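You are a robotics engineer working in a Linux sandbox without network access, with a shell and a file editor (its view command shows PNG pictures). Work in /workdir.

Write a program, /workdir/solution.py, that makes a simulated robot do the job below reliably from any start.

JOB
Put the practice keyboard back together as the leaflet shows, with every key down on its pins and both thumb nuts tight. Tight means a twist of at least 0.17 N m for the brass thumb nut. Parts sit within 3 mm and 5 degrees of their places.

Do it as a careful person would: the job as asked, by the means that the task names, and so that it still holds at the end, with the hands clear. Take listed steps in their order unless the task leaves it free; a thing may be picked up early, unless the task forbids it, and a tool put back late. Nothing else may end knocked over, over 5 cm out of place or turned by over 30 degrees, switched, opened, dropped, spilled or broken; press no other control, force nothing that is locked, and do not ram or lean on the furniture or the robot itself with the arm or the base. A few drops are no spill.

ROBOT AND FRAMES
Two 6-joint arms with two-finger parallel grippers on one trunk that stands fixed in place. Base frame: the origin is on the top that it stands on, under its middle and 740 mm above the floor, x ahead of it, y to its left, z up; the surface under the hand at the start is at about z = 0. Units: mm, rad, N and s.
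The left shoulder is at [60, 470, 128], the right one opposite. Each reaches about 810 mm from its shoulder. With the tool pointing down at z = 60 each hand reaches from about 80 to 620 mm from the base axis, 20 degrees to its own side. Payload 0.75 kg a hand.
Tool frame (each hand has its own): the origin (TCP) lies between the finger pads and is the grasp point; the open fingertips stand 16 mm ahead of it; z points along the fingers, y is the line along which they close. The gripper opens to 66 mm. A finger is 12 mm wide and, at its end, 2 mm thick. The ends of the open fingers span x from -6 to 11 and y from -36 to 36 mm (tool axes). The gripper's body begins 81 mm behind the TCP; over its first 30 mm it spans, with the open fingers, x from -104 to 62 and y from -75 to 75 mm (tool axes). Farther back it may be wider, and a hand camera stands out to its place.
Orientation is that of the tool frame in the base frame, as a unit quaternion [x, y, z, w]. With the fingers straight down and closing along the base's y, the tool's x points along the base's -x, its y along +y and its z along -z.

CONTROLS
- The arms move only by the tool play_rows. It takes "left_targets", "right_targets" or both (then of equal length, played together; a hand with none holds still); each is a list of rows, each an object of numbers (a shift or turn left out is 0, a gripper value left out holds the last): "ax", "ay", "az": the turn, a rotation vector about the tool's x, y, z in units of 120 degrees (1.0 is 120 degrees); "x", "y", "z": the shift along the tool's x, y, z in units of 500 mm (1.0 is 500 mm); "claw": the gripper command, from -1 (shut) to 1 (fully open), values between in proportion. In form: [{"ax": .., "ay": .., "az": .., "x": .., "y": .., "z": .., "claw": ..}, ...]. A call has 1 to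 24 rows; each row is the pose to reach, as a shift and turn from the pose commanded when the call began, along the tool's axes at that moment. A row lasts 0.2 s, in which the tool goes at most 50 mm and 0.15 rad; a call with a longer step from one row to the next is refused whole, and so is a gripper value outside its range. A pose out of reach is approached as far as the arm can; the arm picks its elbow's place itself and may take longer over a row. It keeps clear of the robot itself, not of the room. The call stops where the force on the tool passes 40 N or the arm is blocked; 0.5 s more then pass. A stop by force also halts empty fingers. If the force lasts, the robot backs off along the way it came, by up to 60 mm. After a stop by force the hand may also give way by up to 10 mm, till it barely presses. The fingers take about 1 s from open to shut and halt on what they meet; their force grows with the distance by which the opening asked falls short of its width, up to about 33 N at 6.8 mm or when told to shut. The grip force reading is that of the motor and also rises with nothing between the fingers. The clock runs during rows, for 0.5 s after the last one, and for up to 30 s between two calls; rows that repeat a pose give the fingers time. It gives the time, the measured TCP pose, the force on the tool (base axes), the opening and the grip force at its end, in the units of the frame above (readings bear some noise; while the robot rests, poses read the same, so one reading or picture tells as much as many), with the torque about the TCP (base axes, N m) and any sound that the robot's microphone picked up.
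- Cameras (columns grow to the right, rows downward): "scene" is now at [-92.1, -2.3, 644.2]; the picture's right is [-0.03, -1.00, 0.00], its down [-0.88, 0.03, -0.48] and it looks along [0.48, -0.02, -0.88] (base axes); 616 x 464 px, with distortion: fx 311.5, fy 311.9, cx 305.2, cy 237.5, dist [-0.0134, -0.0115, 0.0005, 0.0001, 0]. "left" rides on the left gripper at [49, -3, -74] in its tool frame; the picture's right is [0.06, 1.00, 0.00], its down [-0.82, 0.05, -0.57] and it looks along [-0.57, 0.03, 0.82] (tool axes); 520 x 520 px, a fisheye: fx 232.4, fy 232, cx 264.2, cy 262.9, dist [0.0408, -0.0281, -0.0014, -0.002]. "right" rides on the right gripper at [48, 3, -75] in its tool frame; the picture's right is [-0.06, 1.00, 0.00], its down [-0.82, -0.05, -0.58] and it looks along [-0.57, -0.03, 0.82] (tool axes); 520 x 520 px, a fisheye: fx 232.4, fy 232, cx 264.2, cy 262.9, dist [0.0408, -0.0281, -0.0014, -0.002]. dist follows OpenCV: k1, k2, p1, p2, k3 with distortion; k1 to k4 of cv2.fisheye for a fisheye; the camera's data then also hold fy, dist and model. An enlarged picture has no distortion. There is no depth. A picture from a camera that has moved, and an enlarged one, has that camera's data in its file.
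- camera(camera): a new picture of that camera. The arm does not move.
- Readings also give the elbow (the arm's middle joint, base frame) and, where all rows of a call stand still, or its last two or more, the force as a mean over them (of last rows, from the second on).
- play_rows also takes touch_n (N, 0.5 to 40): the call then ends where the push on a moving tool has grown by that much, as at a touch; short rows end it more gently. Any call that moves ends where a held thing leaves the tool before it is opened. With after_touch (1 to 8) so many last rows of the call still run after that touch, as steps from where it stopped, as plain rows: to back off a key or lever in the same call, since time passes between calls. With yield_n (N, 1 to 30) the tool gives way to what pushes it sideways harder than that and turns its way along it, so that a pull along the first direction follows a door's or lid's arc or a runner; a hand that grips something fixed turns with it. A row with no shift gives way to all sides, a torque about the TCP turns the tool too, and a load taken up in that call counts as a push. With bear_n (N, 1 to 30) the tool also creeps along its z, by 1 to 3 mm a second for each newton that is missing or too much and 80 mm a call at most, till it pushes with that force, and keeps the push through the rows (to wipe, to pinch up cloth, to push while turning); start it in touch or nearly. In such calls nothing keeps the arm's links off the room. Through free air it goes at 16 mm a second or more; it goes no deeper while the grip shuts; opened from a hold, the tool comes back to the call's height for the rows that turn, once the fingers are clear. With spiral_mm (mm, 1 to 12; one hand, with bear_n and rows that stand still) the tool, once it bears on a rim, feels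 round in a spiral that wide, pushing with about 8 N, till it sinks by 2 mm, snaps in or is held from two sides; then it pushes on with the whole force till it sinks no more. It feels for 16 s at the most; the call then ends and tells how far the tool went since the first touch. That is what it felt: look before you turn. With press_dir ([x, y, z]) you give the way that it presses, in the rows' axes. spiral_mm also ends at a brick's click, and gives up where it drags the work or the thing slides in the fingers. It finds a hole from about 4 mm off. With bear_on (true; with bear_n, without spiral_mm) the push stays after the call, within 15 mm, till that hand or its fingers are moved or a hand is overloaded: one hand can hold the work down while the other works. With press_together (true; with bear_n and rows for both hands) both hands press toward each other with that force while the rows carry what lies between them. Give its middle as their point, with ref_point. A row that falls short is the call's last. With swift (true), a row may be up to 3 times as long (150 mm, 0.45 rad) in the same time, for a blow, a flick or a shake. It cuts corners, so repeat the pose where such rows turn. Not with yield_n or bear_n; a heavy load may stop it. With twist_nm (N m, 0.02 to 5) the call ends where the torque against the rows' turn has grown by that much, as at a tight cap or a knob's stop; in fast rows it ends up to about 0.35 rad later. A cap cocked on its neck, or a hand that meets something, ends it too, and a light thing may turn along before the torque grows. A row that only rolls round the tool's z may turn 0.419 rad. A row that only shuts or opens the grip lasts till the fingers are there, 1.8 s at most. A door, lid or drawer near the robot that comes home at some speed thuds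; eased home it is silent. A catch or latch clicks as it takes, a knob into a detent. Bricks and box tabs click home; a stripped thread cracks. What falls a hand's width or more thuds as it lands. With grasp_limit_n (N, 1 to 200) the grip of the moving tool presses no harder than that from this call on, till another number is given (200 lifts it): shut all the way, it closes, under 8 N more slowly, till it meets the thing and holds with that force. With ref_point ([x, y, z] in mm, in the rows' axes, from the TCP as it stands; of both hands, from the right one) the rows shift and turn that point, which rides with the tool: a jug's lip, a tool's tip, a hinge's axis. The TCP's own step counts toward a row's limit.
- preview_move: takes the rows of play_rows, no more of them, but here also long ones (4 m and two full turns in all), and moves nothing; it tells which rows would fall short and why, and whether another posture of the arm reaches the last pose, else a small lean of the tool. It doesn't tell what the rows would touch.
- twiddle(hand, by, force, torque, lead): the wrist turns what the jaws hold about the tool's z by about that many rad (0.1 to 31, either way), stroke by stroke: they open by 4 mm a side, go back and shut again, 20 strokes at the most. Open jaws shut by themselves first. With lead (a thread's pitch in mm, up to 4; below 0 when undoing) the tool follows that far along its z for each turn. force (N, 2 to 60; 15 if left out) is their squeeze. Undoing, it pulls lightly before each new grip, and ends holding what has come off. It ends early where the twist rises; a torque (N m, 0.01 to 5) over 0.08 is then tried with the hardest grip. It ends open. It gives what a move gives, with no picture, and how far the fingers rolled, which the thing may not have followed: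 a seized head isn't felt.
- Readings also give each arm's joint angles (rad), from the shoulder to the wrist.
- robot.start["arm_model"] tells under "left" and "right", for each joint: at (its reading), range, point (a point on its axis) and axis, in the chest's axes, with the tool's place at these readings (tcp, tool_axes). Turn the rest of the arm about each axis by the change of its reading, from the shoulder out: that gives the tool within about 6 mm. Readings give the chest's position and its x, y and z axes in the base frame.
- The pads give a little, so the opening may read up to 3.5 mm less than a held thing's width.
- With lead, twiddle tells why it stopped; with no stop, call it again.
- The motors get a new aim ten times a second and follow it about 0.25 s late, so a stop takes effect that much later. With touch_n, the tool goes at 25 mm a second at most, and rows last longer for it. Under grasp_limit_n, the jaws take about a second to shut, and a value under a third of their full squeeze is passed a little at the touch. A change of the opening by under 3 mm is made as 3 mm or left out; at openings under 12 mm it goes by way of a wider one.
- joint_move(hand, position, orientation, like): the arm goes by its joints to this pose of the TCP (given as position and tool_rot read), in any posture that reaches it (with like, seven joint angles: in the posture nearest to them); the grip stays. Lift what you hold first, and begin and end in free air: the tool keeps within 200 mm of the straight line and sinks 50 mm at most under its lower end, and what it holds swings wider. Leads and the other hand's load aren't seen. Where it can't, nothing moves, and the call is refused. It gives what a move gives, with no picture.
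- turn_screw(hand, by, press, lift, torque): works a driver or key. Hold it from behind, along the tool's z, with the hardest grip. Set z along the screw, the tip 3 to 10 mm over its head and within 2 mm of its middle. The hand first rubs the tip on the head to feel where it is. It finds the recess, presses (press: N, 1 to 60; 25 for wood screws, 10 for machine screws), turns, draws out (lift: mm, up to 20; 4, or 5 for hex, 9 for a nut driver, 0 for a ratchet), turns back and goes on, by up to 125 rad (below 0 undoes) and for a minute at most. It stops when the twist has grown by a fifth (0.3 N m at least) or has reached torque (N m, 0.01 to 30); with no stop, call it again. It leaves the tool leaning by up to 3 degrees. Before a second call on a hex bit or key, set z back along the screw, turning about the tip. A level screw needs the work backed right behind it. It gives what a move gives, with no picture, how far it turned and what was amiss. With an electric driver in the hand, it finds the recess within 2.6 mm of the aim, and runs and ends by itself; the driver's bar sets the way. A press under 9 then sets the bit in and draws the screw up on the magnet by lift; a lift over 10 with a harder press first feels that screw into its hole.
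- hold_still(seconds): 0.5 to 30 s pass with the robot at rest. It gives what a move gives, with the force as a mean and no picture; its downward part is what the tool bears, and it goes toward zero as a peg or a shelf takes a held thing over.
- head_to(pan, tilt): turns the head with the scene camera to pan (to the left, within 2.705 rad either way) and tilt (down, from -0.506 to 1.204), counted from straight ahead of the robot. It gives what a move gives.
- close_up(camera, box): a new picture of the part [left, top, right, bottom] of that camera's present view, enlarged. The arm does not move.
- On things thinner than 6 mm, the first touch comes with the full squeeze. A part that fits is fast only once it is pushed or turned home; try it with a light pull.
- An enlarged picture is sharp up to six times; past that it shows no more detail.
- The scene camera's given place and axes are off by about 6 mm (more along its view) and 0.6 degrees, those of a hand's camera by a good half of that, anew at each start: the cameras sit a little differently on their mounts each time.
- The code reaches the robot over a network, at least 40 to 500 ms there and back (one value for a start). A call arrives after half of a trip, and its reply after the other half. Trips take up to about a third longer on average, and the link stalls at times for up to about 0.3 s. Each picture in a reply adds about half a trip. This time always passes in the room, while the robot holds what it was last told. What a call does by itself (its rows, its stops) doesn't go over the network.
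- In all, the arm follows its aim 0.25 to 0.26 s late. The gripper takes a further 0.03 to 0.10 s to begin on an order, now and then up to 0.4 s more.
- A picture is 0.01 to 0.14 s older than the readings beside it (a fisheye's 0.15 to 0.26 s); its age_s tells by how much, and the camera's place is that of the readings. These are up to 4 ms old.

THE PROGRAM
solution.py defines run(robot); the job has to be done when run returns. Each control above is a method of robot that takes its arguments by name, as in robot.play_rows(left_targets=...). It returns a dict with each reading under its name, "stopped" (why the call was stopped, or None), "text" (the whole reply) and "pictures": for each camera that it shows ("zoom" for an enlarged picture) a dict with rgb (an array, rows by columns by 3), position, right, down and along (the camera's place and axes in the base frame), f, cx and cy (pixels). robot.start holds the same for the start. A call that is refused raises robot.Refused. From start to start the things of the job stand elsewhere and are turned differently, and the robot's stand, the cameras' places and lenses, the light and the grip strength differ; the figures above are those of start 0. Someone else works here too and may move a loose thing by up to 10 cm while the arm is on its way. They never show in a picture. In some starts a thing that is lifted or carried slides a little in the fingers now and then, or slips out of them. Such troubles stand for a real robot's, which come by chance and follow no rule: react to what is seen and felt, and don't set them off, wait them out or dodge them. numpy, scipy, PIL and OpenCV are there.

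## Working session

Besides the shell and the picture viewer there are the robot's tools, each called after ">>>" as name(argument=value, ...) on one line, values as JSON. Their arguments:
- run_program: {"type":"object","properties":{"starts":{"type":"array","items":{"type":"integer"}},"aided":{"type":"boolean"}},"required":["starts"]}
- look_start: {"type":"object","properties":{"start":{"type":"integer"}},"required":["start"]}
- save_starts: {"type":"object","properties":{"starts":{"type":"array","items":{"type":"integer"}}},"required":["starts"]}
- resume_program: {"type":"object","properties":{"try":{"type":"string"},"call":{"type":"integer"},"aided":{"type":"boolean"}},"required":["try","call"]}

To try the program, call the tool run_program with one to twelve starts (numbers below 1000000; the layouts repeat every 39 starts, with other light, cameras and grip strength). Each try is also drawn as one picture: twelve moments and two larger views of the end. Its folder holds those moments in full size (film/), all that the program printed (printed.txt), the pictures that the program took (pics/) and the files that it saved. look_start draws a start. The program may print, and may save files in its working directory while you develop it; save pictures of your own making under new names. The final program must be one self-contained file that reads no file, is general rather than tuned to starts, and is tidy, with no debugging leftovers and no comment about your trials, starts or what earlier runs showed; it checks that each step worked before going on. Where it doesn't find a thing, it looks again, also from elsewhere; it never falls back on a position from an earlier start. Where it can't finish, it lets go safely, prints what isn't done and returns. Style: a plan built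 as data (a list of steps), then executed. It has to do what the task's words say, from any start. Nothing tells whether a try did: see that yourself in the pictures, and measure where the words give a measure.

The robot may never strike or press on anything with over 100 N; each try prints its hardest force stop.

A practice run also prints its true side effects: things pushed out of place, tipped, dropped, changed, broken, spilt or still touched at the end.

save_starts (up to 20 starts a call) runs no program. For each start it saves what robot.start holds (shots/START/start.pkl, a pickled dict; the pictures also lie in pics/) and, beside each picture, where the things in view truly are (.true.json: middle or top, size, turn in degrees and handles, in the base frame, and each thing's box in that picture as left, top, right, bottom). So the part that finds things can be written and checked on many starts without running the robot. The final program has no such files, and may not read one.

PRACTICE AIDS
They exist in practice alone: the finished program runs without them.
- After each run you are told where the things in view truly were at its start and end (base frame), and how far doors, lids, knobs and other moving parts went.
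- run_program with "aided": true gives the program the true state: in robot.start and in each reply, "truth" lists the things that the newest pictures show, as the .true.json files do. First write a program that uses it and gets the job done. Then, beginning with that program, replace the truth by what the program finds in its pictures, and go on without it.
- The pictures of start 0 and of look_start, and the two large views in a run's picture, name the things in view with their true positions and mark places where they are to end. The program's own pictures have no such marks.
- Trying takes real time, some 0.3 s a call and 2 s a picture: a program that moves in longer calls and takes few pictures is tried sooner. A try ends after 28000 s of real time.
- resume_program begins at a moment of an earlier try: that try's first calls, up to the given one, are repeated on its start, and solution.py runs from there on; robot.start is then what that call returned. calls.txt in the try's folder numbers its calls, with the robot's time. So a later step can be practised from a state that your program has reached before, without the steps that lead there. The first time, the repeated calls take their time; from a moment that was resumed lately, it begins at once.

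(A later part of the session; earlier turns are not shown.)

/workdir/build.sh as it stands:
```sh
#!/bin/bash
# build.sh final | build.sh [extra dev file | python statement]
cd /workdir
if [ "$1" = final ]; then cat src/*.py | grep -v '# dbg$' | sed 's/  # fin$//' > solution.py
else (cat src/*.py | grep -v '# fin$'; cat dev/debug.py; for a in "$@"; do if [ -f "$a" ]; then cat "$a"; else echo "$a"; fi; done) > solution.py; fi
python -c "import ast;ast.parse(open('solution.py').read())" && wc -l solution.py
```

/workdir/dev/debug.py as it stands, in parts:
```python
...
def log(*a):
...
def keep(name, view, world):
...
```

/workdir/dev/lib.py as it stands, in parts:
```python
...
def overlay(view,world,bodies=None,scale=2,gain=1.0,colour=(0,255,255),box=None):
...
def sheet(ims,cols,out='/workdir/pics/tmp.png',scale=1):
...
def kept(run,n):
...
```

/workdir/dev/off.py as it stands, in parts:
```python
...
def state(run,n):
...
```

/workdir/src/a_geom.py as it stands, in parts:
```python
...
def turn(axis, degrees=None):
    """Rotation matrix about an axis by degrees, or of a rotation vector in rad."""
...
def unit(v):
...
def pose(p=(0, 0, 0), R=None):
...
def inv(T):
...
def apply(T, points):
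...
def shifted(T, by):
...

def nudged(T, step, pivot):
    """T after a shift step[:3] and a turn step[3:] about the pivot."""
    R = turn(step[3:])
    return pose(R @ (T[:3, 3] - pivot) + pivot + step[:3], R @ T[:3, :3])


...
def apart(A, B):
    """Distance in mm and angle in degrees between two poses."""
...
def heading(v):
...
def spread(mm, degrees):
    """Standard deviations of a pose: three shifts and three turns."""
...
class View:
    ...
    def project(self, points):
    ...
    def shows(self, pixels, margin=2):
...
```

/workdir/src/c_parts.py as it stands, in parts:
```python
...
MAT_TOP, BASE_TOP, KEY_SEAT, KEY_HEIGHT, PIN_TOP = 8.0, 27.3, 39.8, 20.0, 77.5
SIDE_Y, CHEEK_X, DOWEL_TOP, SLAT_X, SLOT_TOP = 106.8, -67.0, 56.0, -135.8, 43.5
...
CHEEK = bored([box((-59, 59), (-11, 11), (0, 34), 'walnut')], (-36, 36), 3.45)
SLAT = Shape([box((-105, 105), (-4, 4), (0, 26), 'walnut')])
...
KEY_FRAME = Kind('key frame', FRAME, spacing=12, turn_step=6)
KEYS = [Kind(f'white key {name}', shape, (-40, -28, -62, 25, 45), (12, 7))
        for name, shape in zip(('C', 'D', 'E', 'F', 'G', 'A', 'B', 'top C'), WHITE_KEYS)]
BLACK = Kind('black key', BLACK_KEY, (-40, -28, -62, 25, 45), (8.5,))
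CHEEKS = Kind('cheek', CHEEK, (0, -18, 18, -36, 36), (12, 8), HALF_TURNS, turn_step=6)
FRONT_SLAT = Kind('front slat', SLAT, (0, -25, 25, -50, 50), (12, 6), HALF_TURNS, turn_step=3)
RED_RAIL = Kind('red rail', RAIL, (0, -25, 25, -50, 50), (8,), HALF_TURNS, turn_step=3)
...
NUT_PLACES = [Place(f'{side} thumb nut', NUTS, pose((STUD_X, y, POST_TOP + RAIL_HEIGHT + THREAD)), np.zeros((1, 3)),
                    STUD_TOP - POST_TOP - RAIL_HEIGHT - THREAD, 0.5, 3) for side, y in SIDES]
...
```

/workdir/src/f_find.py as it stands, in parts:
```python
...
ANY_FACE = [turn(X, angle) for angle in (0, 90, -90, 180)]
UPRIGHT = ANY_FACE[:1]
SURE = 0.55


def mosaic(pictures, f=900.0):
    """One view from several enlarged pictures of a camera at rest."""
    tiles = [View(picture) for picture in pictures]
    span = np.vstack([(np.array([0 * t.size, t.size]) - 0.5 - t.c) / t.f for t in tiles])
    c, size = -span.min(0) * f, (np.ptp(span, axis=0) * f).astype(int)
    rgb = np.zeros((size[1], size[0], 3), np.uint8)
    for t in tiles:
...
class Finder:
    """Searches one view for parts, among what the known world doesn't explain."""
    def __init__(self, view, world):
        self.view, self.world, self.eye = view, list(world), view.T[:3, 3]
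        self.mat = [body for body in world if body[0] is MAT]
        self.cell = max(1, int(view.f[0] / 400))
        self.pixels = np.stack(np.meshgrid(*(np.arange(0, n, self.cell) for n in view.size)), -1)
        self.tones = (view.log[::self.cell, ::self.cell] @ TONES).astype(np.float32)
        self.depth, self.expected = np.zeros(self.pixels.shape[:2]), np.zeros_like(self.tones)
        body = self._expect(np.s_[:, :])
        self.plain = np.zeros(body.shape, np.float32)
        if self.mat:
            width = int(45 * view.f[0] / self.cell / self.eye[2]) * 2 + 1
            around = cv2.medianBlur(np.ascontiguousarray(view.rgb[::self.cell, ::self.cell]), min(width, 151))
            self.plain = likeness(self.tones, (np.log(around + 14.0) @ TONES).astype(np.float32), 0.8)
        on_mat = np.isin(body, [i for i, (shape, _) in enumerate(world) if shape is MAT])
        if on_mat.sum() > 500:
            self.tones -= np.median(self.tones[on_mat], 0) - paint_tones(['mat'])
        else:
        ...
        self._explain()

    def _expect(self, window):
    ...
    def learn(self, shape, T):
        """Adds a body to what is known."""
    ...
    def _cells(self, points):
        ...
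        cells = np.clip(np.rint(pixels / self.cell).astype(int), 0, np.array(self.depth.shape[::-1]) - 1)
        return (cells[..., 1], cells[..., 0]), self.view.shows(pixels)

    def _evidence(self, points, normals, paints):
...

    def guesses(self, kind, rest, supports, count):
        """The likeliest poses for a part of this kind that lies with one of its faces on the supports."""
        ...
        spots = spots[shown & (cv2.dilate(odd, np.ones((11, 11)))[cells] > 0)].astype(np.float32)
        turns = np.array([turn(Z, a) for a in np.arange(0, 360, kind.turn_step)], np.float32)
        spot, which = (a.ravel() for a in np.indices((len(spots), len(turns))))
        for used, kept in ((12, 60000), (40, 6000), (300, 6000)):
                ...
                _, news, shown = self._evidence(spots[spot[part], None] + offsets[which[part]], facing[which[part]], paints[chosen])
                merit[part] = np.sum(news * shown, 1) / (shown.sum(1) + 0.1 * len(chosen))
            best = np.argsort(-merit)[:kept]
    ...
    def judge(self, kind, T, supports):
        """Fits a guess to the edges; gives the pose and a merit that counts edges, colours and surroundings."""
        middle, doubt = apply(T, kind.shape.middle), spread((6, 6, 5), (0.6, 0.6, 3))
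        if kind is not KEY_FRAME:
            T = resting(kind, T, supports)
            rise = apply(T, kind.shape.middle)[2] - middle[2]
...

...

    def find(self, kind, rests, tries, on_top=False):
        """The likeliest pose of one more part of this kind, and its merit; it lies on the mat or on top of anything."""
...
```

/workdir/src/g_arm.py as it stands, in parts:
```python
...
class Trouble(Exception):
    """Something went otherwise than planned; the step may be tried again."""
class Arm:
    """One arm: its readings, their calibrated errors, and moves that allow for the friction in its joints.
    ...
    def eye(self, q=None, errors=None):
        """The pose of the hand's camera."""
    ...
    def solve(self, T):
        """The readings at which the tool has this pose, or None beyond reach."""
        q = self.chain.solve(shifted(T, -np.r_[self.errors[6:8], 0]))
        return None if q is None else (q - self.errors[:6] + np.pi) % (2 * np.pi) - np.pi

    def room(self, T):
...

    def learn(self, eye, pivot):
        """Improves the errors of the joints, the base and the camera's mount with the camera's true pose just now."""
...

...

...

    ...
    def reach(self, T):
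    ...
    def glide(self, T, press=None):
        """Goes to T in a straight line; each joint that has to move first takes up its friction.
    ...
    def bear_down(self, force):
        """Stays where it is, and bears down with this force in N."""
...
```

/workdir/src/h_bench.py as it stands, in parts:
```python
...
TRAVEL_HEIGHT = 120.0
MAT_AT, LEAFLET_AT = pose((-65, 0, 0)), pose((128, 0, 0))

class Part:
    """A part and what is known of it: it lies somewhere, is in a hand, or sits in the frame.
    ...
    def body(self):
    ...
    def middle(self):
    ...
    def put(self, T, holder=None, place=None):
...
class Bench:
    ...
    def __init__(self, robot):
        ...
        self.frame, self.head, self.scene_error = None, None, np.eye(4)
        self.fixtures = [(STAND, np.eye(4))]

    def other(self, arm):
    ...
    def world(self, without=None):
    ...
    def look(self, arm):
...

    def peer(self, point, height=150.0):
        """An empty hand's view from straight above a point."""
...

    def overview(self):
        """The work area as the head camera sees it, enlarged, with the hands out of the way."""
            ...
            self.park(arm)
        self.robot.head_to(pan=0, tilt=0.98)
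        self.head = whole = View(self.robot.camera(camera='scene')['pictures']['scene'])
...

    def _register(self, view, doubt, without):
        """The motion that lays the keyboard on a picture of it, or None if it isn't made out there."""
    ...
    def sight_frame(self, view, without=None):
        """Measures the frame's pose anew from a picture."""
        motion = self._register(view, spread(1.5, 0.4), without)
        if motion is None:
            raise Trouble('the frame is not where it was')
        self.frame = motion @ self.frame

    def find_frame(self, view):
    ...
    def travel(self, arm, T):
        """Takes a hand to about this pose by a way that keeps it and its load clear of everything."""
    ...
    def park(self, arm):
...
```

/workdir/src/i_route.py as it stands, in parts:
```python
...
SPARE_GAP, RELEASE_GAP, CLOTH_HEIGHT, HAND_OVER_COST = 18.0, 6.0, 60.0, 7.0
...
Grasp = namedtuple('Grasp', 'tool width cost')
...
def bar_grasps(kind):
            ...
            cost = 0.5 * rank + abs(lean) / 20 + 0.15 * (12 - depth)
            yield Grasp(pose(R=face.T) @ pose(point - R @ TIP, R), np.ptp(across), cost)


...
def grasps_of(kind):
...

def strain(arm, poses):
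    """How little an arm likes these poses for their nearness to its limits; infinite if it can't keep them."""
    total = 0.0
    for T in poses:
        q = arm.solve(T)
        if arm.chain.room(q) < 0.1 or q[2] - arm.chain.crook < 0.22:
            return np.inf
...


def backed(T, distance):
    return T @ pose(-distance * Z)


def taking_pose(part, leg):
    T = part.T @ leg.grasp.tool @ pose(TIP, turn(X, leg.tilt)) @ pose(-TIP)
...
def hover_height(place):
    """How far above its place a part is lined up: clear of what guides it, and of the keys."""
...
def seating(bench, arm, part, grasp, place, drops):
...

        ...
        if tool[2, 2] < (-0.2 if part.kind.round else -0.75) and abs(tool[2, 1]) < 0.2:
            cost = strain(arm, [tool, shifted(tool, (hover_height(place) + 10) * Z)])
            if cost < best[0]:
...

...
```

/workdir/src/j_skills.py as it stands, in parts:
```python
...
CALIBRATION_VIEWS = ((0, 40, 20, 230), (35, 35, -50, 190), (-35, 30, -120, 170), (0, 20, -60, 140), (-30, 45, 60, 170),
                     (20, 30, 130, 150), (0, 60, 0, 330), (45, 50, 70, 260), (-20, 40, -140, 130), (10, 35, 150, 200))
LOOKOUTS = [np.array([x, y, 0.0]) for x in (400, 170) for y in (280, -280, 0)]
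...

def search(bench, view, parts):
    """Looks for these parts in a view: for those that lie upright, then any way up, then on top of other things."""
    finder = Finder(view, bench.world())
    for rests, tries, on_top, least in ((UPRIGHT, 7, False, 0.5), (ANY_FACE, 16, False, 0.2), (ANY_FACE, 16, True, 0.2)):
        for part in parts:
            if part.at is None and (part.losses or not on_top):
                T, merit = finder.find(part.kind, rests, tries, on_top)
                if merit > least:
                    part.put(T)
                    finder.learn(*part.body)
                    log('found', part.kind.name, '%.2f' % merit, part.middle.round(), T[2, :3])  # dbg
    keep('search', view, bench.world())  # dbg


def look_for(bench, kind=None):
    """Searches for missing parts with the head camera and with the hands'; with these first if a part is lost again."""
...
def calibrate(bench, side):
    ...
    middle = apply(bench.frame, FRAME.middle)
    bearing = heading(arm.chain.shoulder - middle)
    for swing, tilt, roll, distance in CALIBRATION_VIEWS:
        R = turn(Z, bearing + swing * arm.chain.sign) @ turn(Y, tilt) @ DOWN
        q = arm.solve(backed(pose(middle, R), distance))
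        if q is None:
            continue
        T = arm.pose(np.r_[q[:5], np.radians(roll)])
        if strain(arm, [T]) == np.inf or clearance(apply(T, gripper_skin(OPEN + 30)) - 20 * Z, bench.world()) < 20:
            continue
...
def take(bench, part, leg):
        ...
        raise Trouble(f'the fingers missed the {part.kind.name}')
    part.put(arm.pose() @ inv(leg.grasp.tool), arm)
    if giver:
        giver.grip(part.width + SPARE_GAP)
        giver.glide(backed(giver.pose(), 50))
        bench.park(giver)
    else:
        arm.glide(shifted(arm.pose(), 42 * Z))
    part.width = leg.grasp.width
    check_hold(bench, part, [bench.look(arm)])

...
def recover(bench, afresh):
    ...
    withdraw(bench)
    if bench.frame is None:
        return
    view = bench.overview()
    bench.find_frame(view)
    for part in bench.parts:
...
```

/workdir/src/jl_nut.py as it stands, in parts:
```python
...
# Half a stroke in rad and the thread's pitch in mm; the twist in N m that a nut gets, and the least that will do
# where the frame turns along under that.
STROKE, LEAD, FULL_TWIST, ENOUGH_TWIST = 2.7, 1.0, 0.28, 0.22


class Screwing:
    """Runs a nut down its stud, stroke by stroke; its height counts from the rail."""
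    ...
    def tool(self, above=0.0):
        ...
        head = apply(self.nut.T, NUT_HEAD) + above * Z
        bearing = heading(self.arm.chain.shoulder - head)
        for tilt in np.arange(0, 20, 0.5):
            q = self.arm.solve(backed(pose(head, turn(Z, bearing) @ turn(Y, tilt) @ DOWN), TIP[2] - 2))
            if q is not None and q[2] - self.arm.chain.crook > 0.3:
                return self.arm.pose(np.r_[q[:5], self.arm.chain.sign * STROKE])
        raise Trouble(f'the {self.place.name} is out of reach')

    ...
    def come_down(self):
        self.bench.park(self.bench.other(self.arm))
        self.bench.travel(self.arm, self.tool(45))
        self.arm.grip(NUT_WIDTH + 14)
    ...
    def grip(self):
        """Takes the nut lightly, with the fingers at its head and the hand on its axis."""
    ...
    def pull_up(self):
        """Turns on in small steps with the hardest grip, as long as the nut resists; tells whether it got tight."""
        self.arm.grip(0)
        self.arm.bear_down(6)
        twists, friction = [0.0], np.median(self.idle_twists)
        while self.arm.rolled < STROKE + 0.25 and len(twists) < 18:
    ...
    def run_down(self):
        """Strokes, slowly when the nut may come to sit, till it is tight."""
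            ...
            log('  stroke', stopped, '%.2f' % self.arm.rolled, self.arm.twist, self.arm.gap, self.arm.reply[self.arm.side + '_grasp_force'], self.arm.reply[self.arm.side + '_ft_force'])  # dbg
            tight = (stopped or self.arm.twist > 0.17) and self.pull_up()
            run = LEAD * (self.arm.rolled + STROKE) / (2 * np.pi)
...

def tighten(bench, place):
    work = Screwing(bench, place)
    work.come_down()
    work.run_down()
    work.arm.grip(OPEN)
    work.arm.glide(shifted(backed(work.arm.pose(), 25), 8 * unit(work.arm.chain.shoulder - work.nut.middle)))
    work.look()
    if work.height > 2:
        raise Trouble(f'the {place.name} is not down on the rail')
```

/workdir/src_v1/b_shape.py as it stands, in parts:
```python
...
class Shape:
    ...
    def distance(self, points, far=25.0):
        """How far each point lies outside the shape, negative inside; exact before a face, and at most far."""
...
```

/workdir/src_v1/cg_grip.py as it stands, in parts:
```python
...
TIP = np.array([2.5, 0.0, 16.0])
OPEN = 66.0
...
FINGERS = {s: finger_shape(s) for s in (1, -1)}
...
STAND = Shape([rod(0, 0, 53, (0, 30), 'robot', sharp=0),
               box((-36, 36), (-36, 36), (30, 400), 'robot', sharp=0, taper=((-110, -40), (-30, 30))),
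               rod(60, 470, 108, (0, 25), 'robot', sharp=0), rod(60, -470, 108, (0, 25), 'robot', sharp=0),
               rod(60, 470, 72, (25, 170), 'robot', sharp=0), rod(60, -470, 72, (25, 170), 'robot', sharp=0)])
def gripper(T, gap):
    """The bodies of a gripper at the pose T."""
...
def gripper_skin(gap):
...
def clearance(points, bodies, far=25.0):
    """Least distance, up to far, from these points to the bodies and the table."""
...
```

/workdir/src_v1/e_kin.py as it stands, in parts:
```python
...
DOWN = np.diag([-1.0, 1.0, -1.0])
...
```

View /workdir/pics/tmp.png

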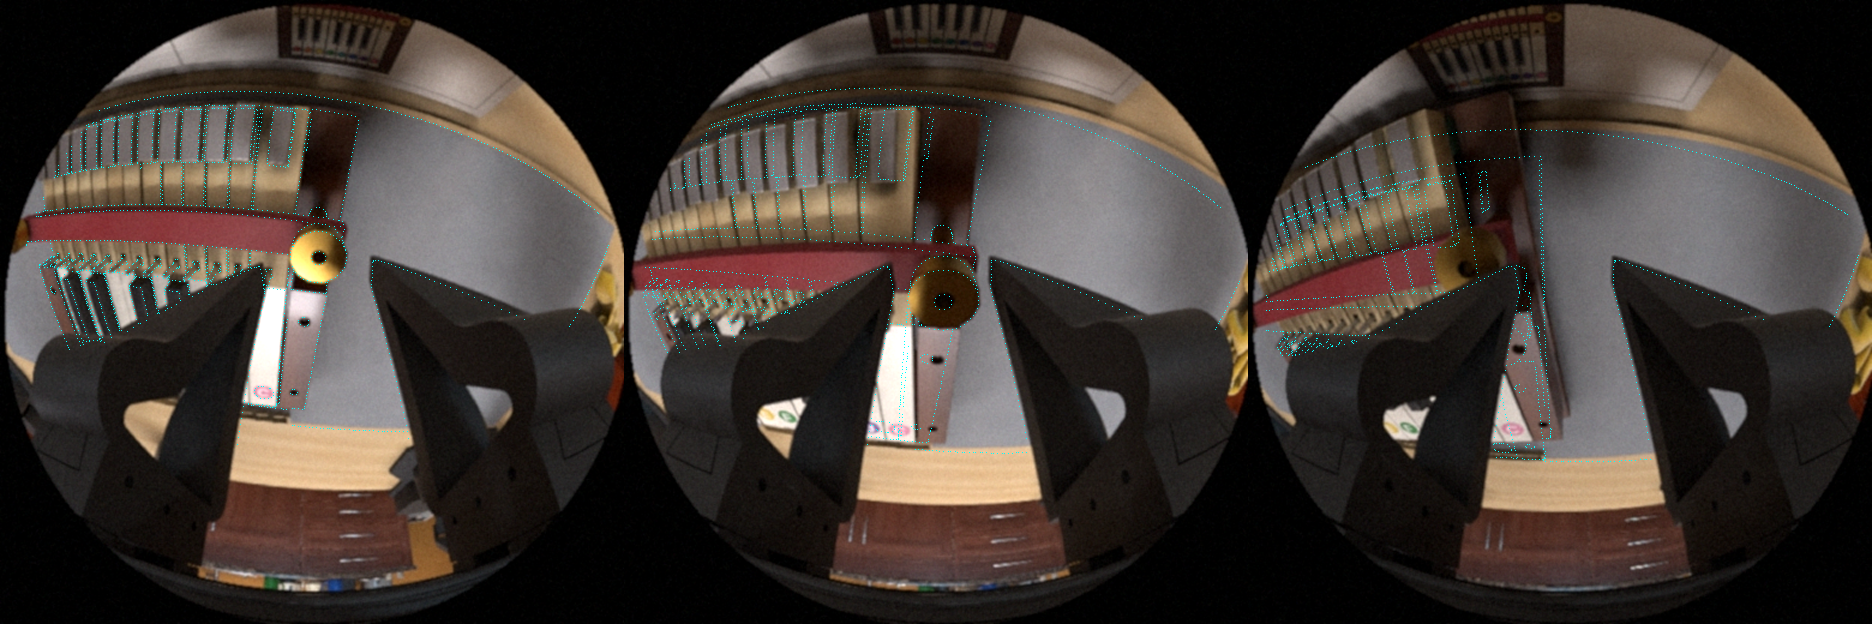

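```bash
cd /workdir; cp -r src src_v2; cat > /tmp/edit1.py <<'E'
import re
def sub(path, old, new, count=1):
    s=open(path).read()
    assert s.count(old)>=1, (path, old)
    assert count!=1 or s.count(old)==1, ('multi', path, old)
    open(path,'w').write(s.replace(old,new))
f='/workdir/src/f_find.py'
sub(f,"""UPRIGHT = ANY_FACE[:1]
SURE = 0.55
""","""SURE = 0.55

# A way in which a part may lie: how it is turned about its length, whether on top of other parts, and how likely that is.
Lie = namedtuple('Lie', 'rest on_top odds')
UPRIGHT = [Lie(np.eye(3), False, 1.0)]
FLAT = UPRIGHT + [Lie(face, False, 0.9) for face in ANY_FACE[1:]]
FALLEN = (FLAT + [Lie(face, True, 0.85) for face in ANY_FACE]
          + [Lie(turn(X, angle) @ face, False, 0.8) for face in ANY_FACE for angle in (28, -28)])
""")
sub(f,"""        body = self._expect(np.s_[:, :])
""","""        body = self._expect(np.s_[:, :])
        self.behind_hands = cv2.dilate((body >= len(world)).astype(np.uint8), np.ones((33, 33))) > 0
""")
sub(f,"""        return (cells[..., 1], cells[..., 0]), self.view.shows(pixels)
""","""        cells = cells[..., 1], cells[..., 0]
        return cells, self.view.shows(pixels) & ~self.behind_hands[cells]

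    def _odds(self, spots, near):
        \"\"\"How likely a part is to lie at these spots: on the mat, or near the place where it was last.\"\"\"
        odds = np.ones(len(spots))
        for shape, T in self.mat:
            odds /= 1 + (np.maximum(np.abs(apply(inv(T), spots)) - shape.bounds[1], 0)[:, :2].max(1) / 150) ** 2
        if near is None:
            return odds
        return np.maximum(0.5 * odds, 1 / (1 + (np.linalg.norm((spots - near)[:, :2], axis=1) / 150) ** 2))
""")
sub(f,"def guesses(self, kind, rest, supports, count):","def guesses(self, kind, rest, supports, count, near):")
sub(f,"""        turns = np.array([turn(Z, a) for a in np.arange(0, 360, kind.turn_step)], np.float32)
""","""        odds = self._odds(spots, near)
        turns = np.array([turn(Z, a) for a in np.arange(0, 360, kind.turn_step)], np.float32)
""")
sub(f,"merit[part] = np.sum(news * shown, 1) / (shown.sum(1) + 0.1 * len(chosen))","merit[part] = odds[spot[part]] * np.sum(news * shown, 1) / (shown.sum(1) + 0.1 * len(chosen))")
sub(f,"""        if kind is not KEY_FRAME:
            T = resting""","""        if np.abs(T[2, :3]).max() < 0.99:
            doubt = spread(3, (5, 5, 2.5))
        elif kind is not KEY_FRAME:
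            T = resting""")
s=open(f).read();i=s.index("    def find(self")
open(f,'w').write(s[:i]+'''    def find(self, kind, lies, tries, near=None):
        """The likeliest pose of one more part of this kind that lies in one of these ways, and its merit."""
        best, solid = (None, 0.0), [body for body in self.world if body[0].owner is not None]
        for lie in lies:
            supports = solid if lie.on_top else self.mat
            for guess in self.guesses(kind, lie.rest, supports, tries, near):
                T, merit = self.judge(kind, guess, supports)
                best = max(best, (T, merit * lie.odds), key=itemgetter(1))
                if best[1] > SURE:
                    return best
        return best


''')
f='/workdir/src/j_skills.py'
s=open(f).read();i=s.index("def search(");j=s.index("def look_for(")
open(f,'w').write(s[:i]+'''def search(bench, view, parts):
    """Looks for these parts in a view: for those that lie upright, then any way up or, if lost, however they fell."""
    finder = Finder(view, bench.world())
    for thorough, part in product((False, True), parts):
        if part.at is None:
            lies = (FALLEN if part.losses else FLAT) if thorough else UPRIGHT
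            T, merit = finder.find(part.kind, lies, 12 if thorough else 7, part.last_seen)
            if merit > (0.2 if thorough else 0.5):
                part.put(T)
                finder.learn(*part.body)
                log('found', part.kind.name, '%.2f' % merit, part.middle.round(), T[2, :3])  # dbg
    keep('search', view, bench.world())  # dbg


'''+s[j:])
sub(f,"""    part.put(arm.pose() @ inv(leg.grasp.tool), arm)
    if giver:
        giver.grip(part.width + SPARE_GAP)
""","""    part.put(arm.pose() @ inv(leg.grasp.tool), arm)
    part.width = leg.grasp.width
    if giver:
        giver.grip(giver.gap + SPARE_GAP)
""")
sub(f,"""    part.width = leg.grasp.width
    check_hold""","""    check_hold""")
sub(f,"""    if bench.frame is None:
        return
    view = bench.overview()""","""    if bench.frame is None:
        bench.gazes.append(bench.gazes.pop(0))
        return
    view = bench.overview()""")
f='/workdir/src/h_bench.py'
sub(f,"""        self.fixtures = [(STAND, np.eye(4))]
""","""        self.fixtures, self.gazes = [(STAND, np.eye(4))], list(GAZES)
""")
sub(f,"""MAT_AT, LEAFLET_AT =""","""GAZES = (dict(pan=0, tilt=0.98), dict(pan=0.12, tilt=0.9), dict(pan=-0.12, tilt=1.05))
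MAT_AT, LEAFLET_AT =""")
sub(f,"self.robot.head_to(pan=0, tilt=0.98)","self.robot.head_to(**self.gazes[0])")
s=open(f).read();i=s.index("    def peer(");j=s.index("    def overview(")
open(f,'w').write(s[:i]+'''    def peer(self, point):
        """An empty hand's view of a point, from as nearly straight above it as its arm can reach."""
        arm = self.arms[int(point[1] < 0)]
        self.park(self.other(arm))
        for drawn, tilt in product(np.arange(0, 1, 0.1), (35, 20, 5)):
            over = point * [1, 1, 0] * (1 - drawn) + drawn * np.array([300, 150 * arm.chain.sign, 0]) + 150 * Z
            T = pose(over, turn(Z, heading(arm.chain.shoulder - over)) @ turn(Y, tilt) @ DOWN)
            if arm.room(T) > 0.1 and clearance(apply(T, gripper_skin(OPEN)), self.world()) > 20:
                break
        self.travel(arm, T)
        arm.grip(OPEN)
        return self.look(arm)

'''+s[j:])
sub(f,"""        motion = self._register(view, spread(1.5, 0.4), without)
        if motion is None:
            raise Trouble('the frame is not where it was')
        self.frame = motion @ self.frame
""","""        for doubt in (spread(1.5, 0.4), spread((5, 5, 2), (0.5, 0.5, 1.5))):
            if (motion := self._register(view, doubt, without)) is not None:
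                self.frame = motion @ self.frame
                return
        raise Trouble('the frame is not where it was')
""")
f='/workdir/src/i_route.py'
sub(f,"""            yield Grasp(pose(R=face.T) @ pose(point - R @ TIP, R), np.ptp(across), cost)
""","""            tool, width = pose(R=face.T) @ pose(point - R @ TIP, R), np.ptp(across)
            if min(FINGERS[s].distance(apply(inv(tool), skin) - s * (width / 2 + 2.5) * Y).min() for s in (1, -1)) > 2:
                yield Grasp(tool, width, cost)
""")
sub(f,"def strain(arm, poses):","def strain(arm, poses, least=1.0):")
sub(f,'''if it can't keep them."""
    total = 0.0''','''if it can't keep them.

    least scales the margin that it has to keep from those limits.
    """
    total = 0.0''')
sub(f,"if arm.chain.room(q) < 0.1 or q[2] - arm.chain.crook < 0.22:","if arm.chain.room(q) < 0.1 * least or q[2] - arm.chain.crook < 0.22 * least:")
sub(f,"cost = strain(arm, [tool, shifted(tool, (hover_height(place) + 10) * Z)])","cost = strain(arm, [tool, shifted(tool, (hover_height(place) + 10) * Z)], 0.6 if part.holder is arm else 1)")
E
python /tmp/edit1.py; cat dev/off.py; ls dev; ls shots | wc -l
```

```text
exec(open('/workdir/dev/lib.py').read())
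import types,traceback
_src=open('/workdir/dev/debug.py').read()
exec(_src[_src.index('def _named'):_src.index('_AT = [0]')]); exec(_src[_src.index('def load_state'):_src.index('def resumed')])
def state(run,n):
    b=load_state(glob.glob('/workdir/runs/%s/state_%02d_call*.pkl'%(run,n))[0],types.SimpleNamespace(n=0))
    for p in b.parts: p.__dict__.setdefault('losses',0); p.__dict__.setdefault('last_seen',None)
    return b
b.py
ba.py
ba2.py
ba3.py
ba4.py
base.py
c.py
cal1.py
cal2.py
d.py
debug.py
e1.py
e2.py
e3.py
found.py
grid.py
lib.py
nuteval.py
nutpics.py
off.py
pm.py
t1.py
tv.py
x0.py
x1.py
x10.py
x2.py
x3.py
x4.py
x5.py
x6.py
x7.py
x8.py
x9.py
39
```

```bash
cd /workdir; cat > dev/t1.py <<'E'
exec(open('/workdir/dev/lib.py').read())
for k in [*KEYS,BLACK,CHEEKS,FRONT_SLAT,RED_RAIL]:
    t=time.time();g=grasps_of(k);print(k.name,len(g),'of',4*len(k.stations)*len(k.depths)*10,'%.1fs'%(time.time()-t),end=' | ')
print()
ims=[]
for n,kind,near in ((183,BLACK,(200,240,100)),(184,BLACK,(200,240,100)),(267,FRONT_SLAT,(184,27,60)),(257,FRONT_SLAT,(184,27,60)),(259,FRONT_SLAT,(184,27,60)),(261,FRONT_SLAT,(184,27,60))):
    v,W=kept('029_start56',n)
    W=[w for w in W if w[0] is not SLAT or kind is BLACK]
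    t=time.time();f=Finder(v,W)
    T,m=f.find(kind,UPRIGHT,7,np.array(near));print(n,'upright %.2f'%m,end=' ')
    T,m=f.find(kind,FALLEN,12,np.array(near))
    print('%.2f'%m,T is not None and (apply(T,kind.shape.middle),T[2,:3]),'%.0fs'%(time.time()-t))
    if m>.2:
        W.append((kind.shape,T));px=v.project(apply(T,kind.shape.corners));lo=np.maximum(px.min(0)-25,0);hi=px.max(0)+25
        ims.append(overlay(v,W,[len(W)-1],2.5,1.5,(255,0,255),box=np.r_[lo,hi]))
sheet(ims,2)
E
python dev/t1.py; grep -n "found black\|route black key A" runs/029_start56/log.txt | cut -c1-120
```

```text
white key C 396 of 400 0.5s | white key D 396 of 400 0.6s | white key E 396 of 400 0.5s | white key F 396 of 400 0.6s | white key G 396 of 400 0.5s | white key A 396 of 400 0.5s | white key B 396 of 400 0.6s | white key top C 400 of 400 0.6s | black key 200 of 200 0.3s | cheek 400 of 400 0.4s | front slat 400 of 400 0.4s | red rail 200 of 200 0.2s | 
183 upright 0.62 0.62 (array([145.89, 252.7 ,  21.48]), array([-0.06,  0.13,  0.99])) 12s
184 upright 0.62 0.62 (array([145.89, 252.71,  21.47]), array([-0.06,  0.13,  0.99])) 12s
267 upright 0.28 0.29 (array([188.65,  26.96,  20.12]), array([ 0.04, -0.41,  0.91])) 98s
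257 upright 0.09 0.30 (array([191.71,  29.7 ,  17.36]), array([0.02, 0.78, 0.63])) 46s
259 upright 0.33 0.31 (array([189.82,  15.64,  21.26]), array([ 0.01, -0.  ,  1.  ])) 159s
261 upright 0.11 0.21 (array([500.86,  43.27,  20.84]), array([0.03, 0.45, 0.89])) 33s
11: 135 found black key 0.79 [247. 264.  23.] [-0. -0.  1.]
12: 146 found black key 0.75 [ 234. -210.   23.] [0.01 0.01 1.  ]
13: 156 found black key 0.83 [290. 264.  23.] [0.   0.02 1.  ]
14: 166 found black key 0.78 [ 279. -210.   23.] [ 0. -0.  1.]
15: 176 found black key 0.71 [148. 252.  22.] [-0.07  0.13  0.99]
869:1141 found black key 0.57 [291. 272.  23.] [0.01 0.01 1.  ]
1071:1391 route black key A sharp 3.3 [('left', array([-40.,   0.,  24.]), array([ 0.3, -0. , -1. ]), 0)]
1089:1416 route black key A sharp 0.0 [('left', array([-40.,   0.,  24.]), array([ 0.3, -0. , -1. ]), 0)]
1125:1583 found black key 0.61 [146. 253.  21.] [-0.06  0.13  0.99]
1128:1584 route black key A sharp 3.3 [('left', array([-40.,   0.,  24.]), array([ 0.3, -0. , -1. ]), 0)]
1145:1610 route black key A sharp 0.0 [('left', array([-40.,   0.,  24.]), array([ 0.3, -0. , -1. ]), 0)]
```

View /workdir/pics/tmp.png

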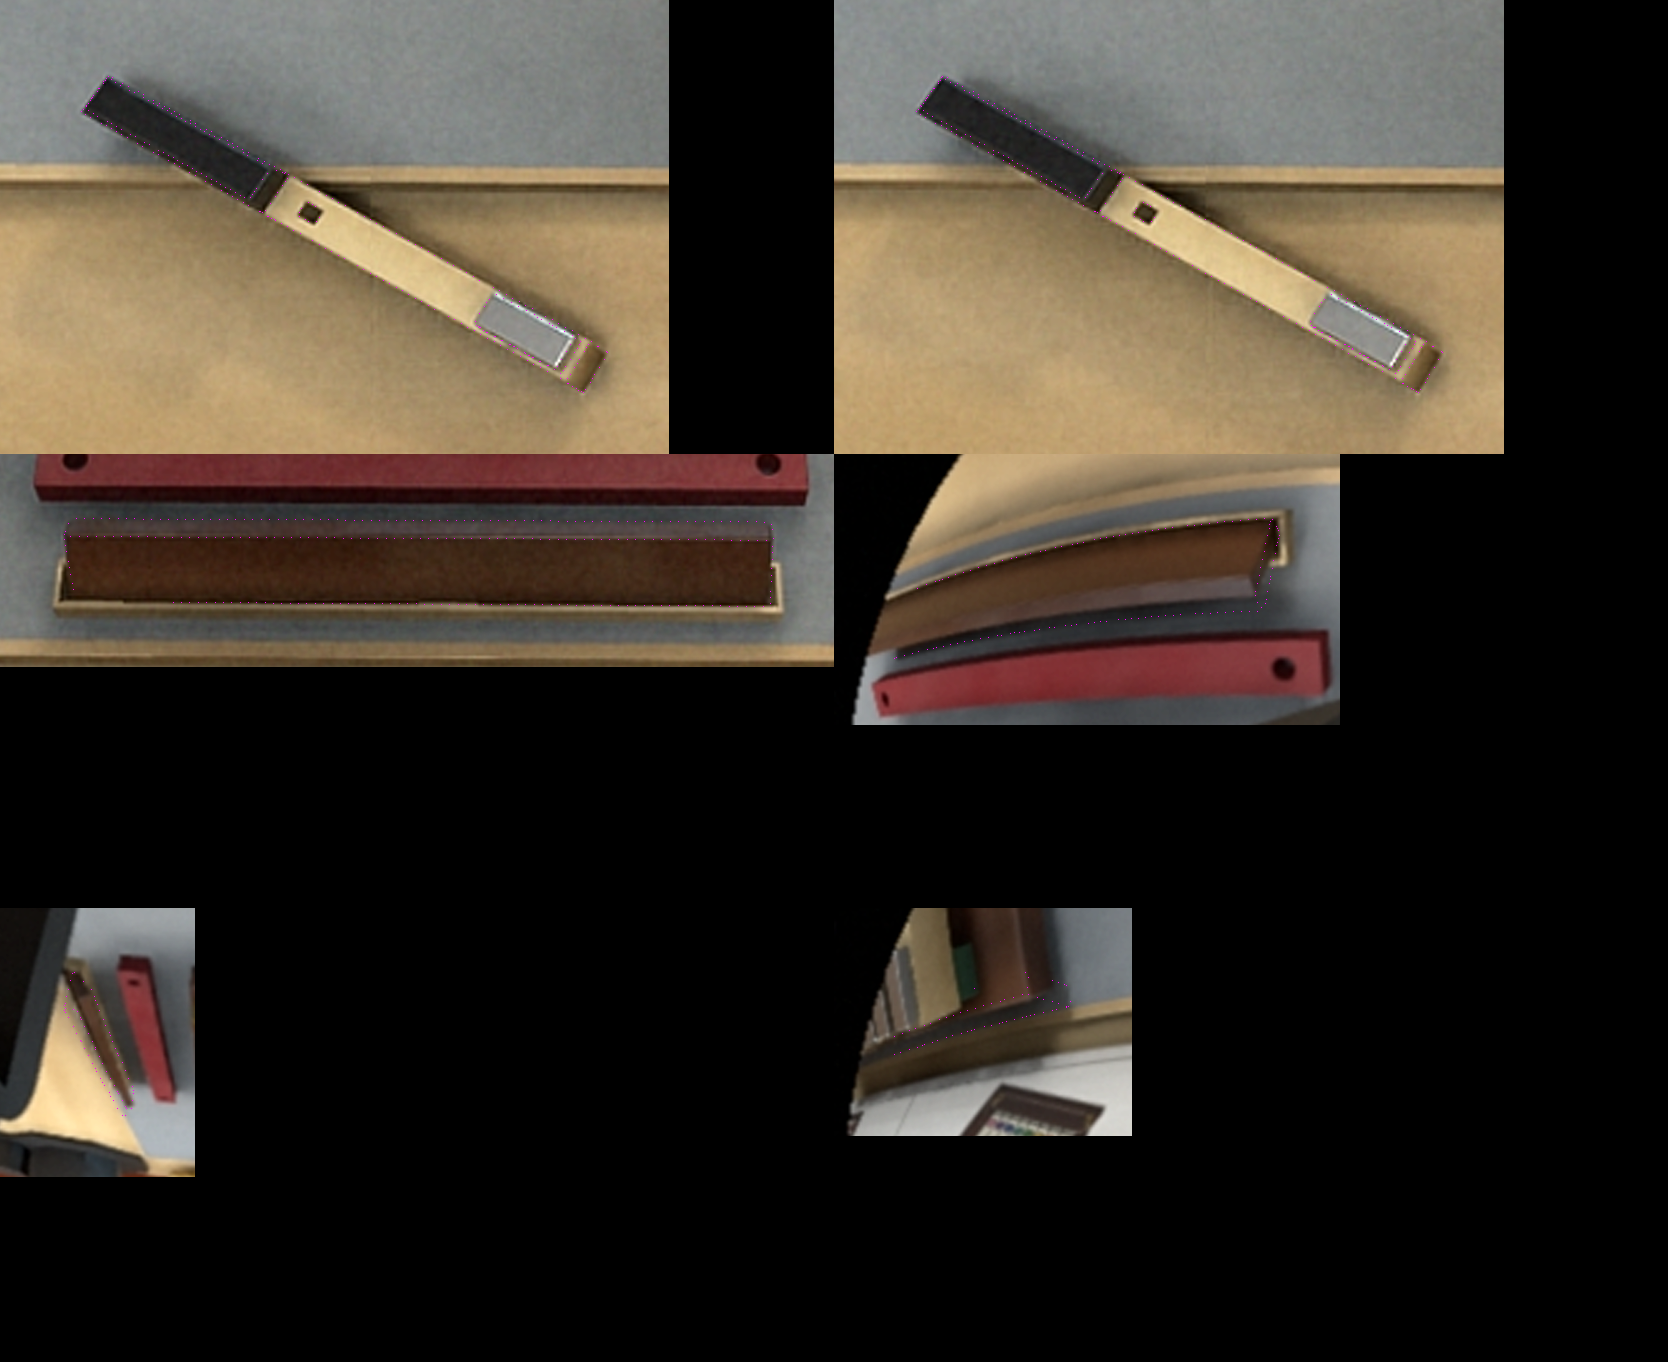

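```bash
cd /workdir; cat > /tmp/sub.py <<'E'
def sub(path, old, new):
    path='/workdir/src/'+path if '/' not in path else path
    s=open(path).read()
    assert s.count(old)==1, (s.count(old), path, old)
    open(path,'w').write(s.replace(old,new))
def between(path, a, b, new):
    path='/workdir/src/'+path
    s=open(path).read();i=s.index(a);j=s.index(b,i) if b else len(s)
    open(path,'w').write(s[:i]+new+s[j:])
E
cat > /tmp/edit2.py <<'E'
exec(open('/tmp/sub.py').read())
f='jl_nut.py'
sub(f,"""# where the frame turns along under that.
STROKE, LEAD, FULL_TWIST, ENOUGH_TWIST = 2.7, 1.0, 0.28, 0.22
""","""# where the fingers slide round it under that; the force in N with which the other hand holds the frame down.
STROKE, LEAD, FULL_TWIST, ENOUGH_TWIST, HOLD_DOWN = 2.7, 1.0, 0.28, 0.22, 7.0


def hold_frame(bench, arm):
    \"\"\"Sets a hand's fingertips on the cheek at its side, so that the frame neither slides nor turns along.\"\"\"

    def tool(above):
        spot = apply(bench.frame, (CHEEK_X, SIDE_Y * arm.chain.sign, BASE_TOP + CHEEK.bounds[1, 2])) + above * Z
        return pose(spot, turn(Z, heading(arm.chain.shoulder - spot)) @ turn(Y, 22) @ DOWN) @ pose(5.5 * X - TIP)

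    bench.travel(arm, tool(40))
    bench.sight_frame(bench.look(arm))
    arm.grip(0)
    for above in (22, 12, 5):
        arm.glide(tool(above))
    arm.glide(tool(0), press=HOLD_DOWN)
    if apart(arm.pose(), tool(0))[0] > 6:
        raise Trouble(f'the {arm.side} hand missed the cheek')
""")
sub(f,"""        self.bench.park(self.bench.other(self.arm))
        self.bench.travel(self.arm, self.tool(45))""","""        self.bench.travel(self.arm, self.tool(45))""")
sub(f,"""        self.arm.grip(0)
        self.arm.bear_down(6)
""","""        self.arm.grip(0)
""")
sub(f,"""            tight = (stopped""","""            log('  helper', self.bench.other(self.arm).pose()[:3, 3], self.arm.reply[self.bench.other(self.arm).side + '_position'], self.arm.reply[self.bench.other(self.arm).side + '_ft_force'])  # dbg
            tight = (stopped""")
between(f,"def tighten(",None,'''def tighten(bench, place):
    work = Screwing(bench, place)
    helper = bench.other(work.arm)
    hold_frame(bench, helper)
    work.come_down()
    work.run_down()
    work.arm.grip(OPEN)
    work.arm.glide(shifted(backed(work.arm.pose(), 25), 8 * unit(work.arm.chain.shoulder - work.nut.middle)))
    helper.glide(shifted(helper.pose(), 35 * Z))
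    helper.grip(OPEN)
    work.look()
    if work.height > 2:
        raise Trouble(f'the {place.name} is not down on the rail')


''')
E
python /tmp/edit2.py; cat > dev/drop.py <<'E'
import random
DROP_P = 0.4
_rng = random.Random(int(time.time() * 1000) % 100000 + os.getpid())
_FUSE = {}
_put, _play = Part.put, Arm.play
def _put2(self, T, holder=None, place=None):
    if holder is not None and self.holder is None and self.losses < 2 and _rng.random() < (DROP_P if len(self.kind.alike) == 1 else 0.65):
        _FUSE[self] = _rng.choice((_rng.uniform(25, 130), _rng.uniform(25, 260)))
    _put(self, T, holder, place)
def _play2(self, aims):
    for part in [p for p in _FUSE if p.holder is self]:
        at, done = self.aim, []
        for a in aims:
            for b in np.linspace(at, a, 13)[1:]:
                _FUSE[part] -= apart(self.chain.pose(at), self.chain.pose(b))[0]; at = b
                if _FUSE[part] < 0:
                    del _FUSE[part]
                    _play(self, done + [b])
                    log('DROP', part.kind.name, part.middle.round(), 'in frame', apply(inv(part.bench.frame), part.middle).round())
                    self.grip(self.gap + 12); self.grip(0)
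                    raise Trouble('dropped in practice')
            done.append(a)
    _play(self, aims)
Part.put, Arm.play = _put2, _play2
E
cat > dev/t1.py <<'E'
exec(open('/workdir/dev/off.py').read())
for run in ('029_start39','029_start40','029_start74'):
    b=state(run,23)
    for place in NUT_PLACES:
        w=Screwing(b,place);arm=b.other(w.arm)
        spot = apply(b.frame, (CHEEK_X, SIDE_Y * arm.chain.sign, BASE_TOP + CHEEK.bounds[1, 2]))
        T=pose(spot, turn(Z, heading(arm.chain.shoulder - spot)) @ turn(Y, 22) @ DOWN) @ pose(5.5 * X - TIP)
        sk=apply(T,gripper_skin(0));low=sk[sk[:,2].argmin()]
        c=min(clearance(apply(w.tool()@pose(R=turn(Z,a)),gripper_skin(66)),gripper(T,0),200) for a in range(0,360,15))
        print(run,place.name,'room %.2f'%arm.room(T),'low',low-spot,'world %.1f'%clearance(sk,b.world()),'hands %.0f'%c)
E
python dev/t1.py; ./build.sh dev/drop.py
```

```text
029_start39 left thumb nut room -0.08 low [ 0.36 -0.34  0.  ] world 0.0 hands 87
029_start39 right thumb nut room -0.05 low [-0.42 -0.27  0.  ] world 0.0 hands 89
029_start40 left thumb nut room -0.08 low [ 0.42 -0.27 -0.  ] world -0.0 hands 90
029_start40 right thumb nut room -0.05 low [-0.36 -0.35  0.  ] world 0.0 hands 85
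029_start74 left thumb nut room -0.05 low [ 0.39 -0.32  0.  ] world 0.0 hands 91
029_start74 right thumb nut room -0.08 low [-0.41 -0.29 -0.  ] world 0.0 hands 90
2220 solution.py
```

```bash
cd /workdir; cat > /tmp/edit3.py <<'E'
exec(open('/tmp/sub.py').read())
sub('i_route.py',"""def backed(T, distance):
    return T @ pose(-distance * Z)


""","")
sub('a_geom.py',"""def nudged(""","""def backed(T, distance):
    return T @ pose(-distance * Z)


def nudged(""")
sub('g_arm.py',"""    def learn(self, eye""","""    def pointing(self, point, distance, tilt, roll, swing=0):
        \"\"\"The pose that points at a point from a distance, with the roll joint at this angle; None beyond reach.

        The tool leans by tilt degrees toward the shoulder, or toward a bearing that is swing degrees from it.
        \"\"\"
        R = turn(Z, heading(self.chain.shoulder - point) + swing) @ turn(Y, tilt) @ DOWN
        q = self.solve(backed(pose(point, R), distance))
        return None if q is None else self.pose(np.r_[q[:5], roll])

    def learn(self, eye""")
sub('g_arm.py',"""        \"\"\"The readings at which the tool has this pose, or None beyond reach.\"\"\"
        q = self.chain.solve(shifted(T, -np.r_[self.errors[6:8], 0]))""","""        \"\"\"The readings at which the tool has this pose, or None beyond reach.\"\"\"
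        q = None if T is None else self.chain.solve(shifted(T, -np.r_[self.errors[6:8], 0]))""")
sub('h_bench.py',"""            T = pose(over, turn(Z, heading(arm.chain.shoulder - over)) @ turn(Y, tilt) @ DOWN)
""","""            T = arm.pointing(over, 0, tilt, 2.8)
""")
sub('j_skills.py',"""    bearing = heading(arm.chain.shoulder - middle)
    for swing, tilt, roll, distance in CALIBRATION_VIEWS:
        R = turn(Z, bearing + swing * arm.chain.sign) @ turn(Y, tilt) @ DOWN
        q = arm.solve(backed(pose(middle, R), distance))
        if q is None:
            continue
        T = arm.pose(np.r_[q[:5], np.radians(roll)])
""","""    for swing, tilt, roll, distance in CALIBRATION_VIEWS:
        T = arm.pointing(middle, distance, tilt, np.radians(roll), swing * arm.chain.sign)
""")
sub('jl_nut.py',"""        bearing = heading(self.arm.chain.shoulder - head)
        for tilt in np.arange(0, 20, 0.5):
            q = self.arm.solve(backed(pose(head, turn(Z, bearing) @ turn(Y, tilt) @ DOWN), TIP[2] - 2))
            if q is not None and q[2] - self.arm.chain.crook > 0.3:
                return self.arm.pose(np.r_[q[:5], self.arm.chain.sign * STROKE])
""","""        for tilt in np.arange(0, 20, 0.5):
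            T = self.arm.pointing(head, TIP[2] - 2, tilt, self.arm.chain.sign * STROKE)
            if self.arm.room(T) > 0.3:
                return T
""")
sub('jl_nut.py',"""        spot = apply(bench.frame, (CHEEK_X, SIDE_Y * arm.chain.sign, BASE_TOP + CHEEK.bounds[1, 2])) + above * Z
        return pose(spot, turn(Z, heading(arm.chain.shoulder - spot)) @ turn(Y, 22) @ DOWN) @ pose(5.5 * X - TIP)
""","""        spot = apply(bench.frame, (CHEEK_X, SIDE_Y * arm.chain.sign, BASE_TOP + CHEEK.bounds[1, 2] + above))
        return arm.pointing(spot, TIP[2] + 1.5, 22, arm.chain.sign * STROKE)
""")
E
python /tmp/edit3.py; cat > dev/t1.py <<'E'
exec(open('/workdir/dev/off.py').read())
for run in ('029_start39','029_start40','029_start74'):
    b=state(run,23)
    for place in NUT_PLACES:
        w=Screwing(b,place);arm=b.other(w.arm)
        spot = apply(b.frame, (CHEEK_X, SIDE_Y * arm.chain.sign, BASE_TOP + CHEEK.bounds[1, 2]))
        T=arm.pointing(spot, TIP[2] + 1.5, 22, arm.chain.sign * STROKE)
        sk=apply(T,gripper_skin(0));low=sk[sk[:,2].argmin()]
        c=min(clearance(apply(w.tool()@pose(R=turn(Z,a)),gripper_skin(66)),gripper(T,0),200) for a in range(0,360,15))
        print(run,place.name,'room %.2f'%arm.room(T),'low',low-spot,'world %.1f'%clearance(sk,b.world()),'hands %.0f'%c,w.arm.room(w.tool()),w.tool()[:3,2])
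for p in LOOKOUTS+[np.array(p,float) for p in ((613,502,0),(146,253,0),(20,300,0),(100,0,0),(600,0,0),(40,-600,0),(490,0,60))]:
    arm=b.arms[int(p[1]<0)]
    for drawn, tilt in product(np.arange(0, 1, 0.1), (35, 20, 5)):
        over = p * [1, 1, 0] * (1 - drawn) + drawn * np.array([300, 150 * arm.chain.sign, 0]) + 150 * Z
        T = arm.pointing(over, 0, tilt, 2.8)
        if arm.room(T) > 0.1 and clearance(apply(T, gripper_skin(OPEN)), b.world()) > 20:break
    print(p,drawn,tilt,(T@arm.mount)[:3,2:].T.ravel())
E
python dev/t1.py; ./build.sh dev/drop.py
```

```text
029_start39 left thumb nut room 0.35 low [-2.09 -3.69 -0.05] world -0.0 hands 66 0.30555786126792395 [ 0.02 -0.03 -1.  ]
029_start39 right thumb nut room 0.35 low [-3.2   2.79 -0.03] world 0.0 hands 89 0.35433000000000003 [ 0.  0. -1.]
029_start40 left thumb nut room 0.35 low [-1.3  -4.04 -0.04] world 0.0 hands 73 0.35433000000000003 [-0.  0. -1.]
029_start40 right thumb nut room 0.35 low [-3.71  2.06 -0.03] world -0.0 hands 85 0.3014227773217 [ 0.03  0.04 -1.  ]
029_start74 left thumb nut room 0.35 low [-1.67 -3.9  -0.03] world 0.0 hands 68 0.35433000000000003 [-0.  0. -1.]
029_start74 right thumb nut room 0.35 low [-3.21  2.78 -0.05] world -0.0 hands 89 0.35433000000000003 [-0. -0. -1.]
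[400. 280.   0.] 0.0 35 [  0.09   0.12  -0.99 390.37 271.17 238.47]
[ 400. -280.    0.] 0.0 35 [   0.11   -0.16   -0.98  387.91 -267.48  237.73]
[400.   0.   0.] 0.0 35 [  0.14   0.08  -0.99 386.49  -4.4  238.29]
[170. 280.   0.] 0.0 20 [  0.04   0.29  -0.96 166.2  256.72 236.26]
[ 170. -280.    0.] 0.0 20 [   0.04   -0.29   -0.96  165.65 -255.84  236.  ]
[170.   0.   0.] 0.0 35 [  0.18   0.02  -0.98 154.53   1.17 238.07]
[613. 502.   0.] 0.0 35 [  0.     0.14  -0.99 609.76 490.33 238.61]
[146. 253.   0.] 0.0 20 [  0.09   0.28  -0.95 138.38 230.5  236.22]
[ 20. 300.   0.] 0.0 20 [  0.27   0.16  -0.95  -2.32 287.94 235.76]
[100.   0.   0.] 0.0 5 [  0.13   0.49  -0.86  89.5  -41.29 228.63]
[600.   0.   0.] 0.2 35 [  0.12   0.11  -0.99 528.04  23.24 238.37]
[  40. -600.    0.] 0.0 5 [  -0.1     0.5    -0.86   48.58 -642.46  228.25]
[490.   0.  60.] 0.0 35 [  0.13   0.1   -0.99 477.36  -5.76 238.34]
2223 solution.py
```

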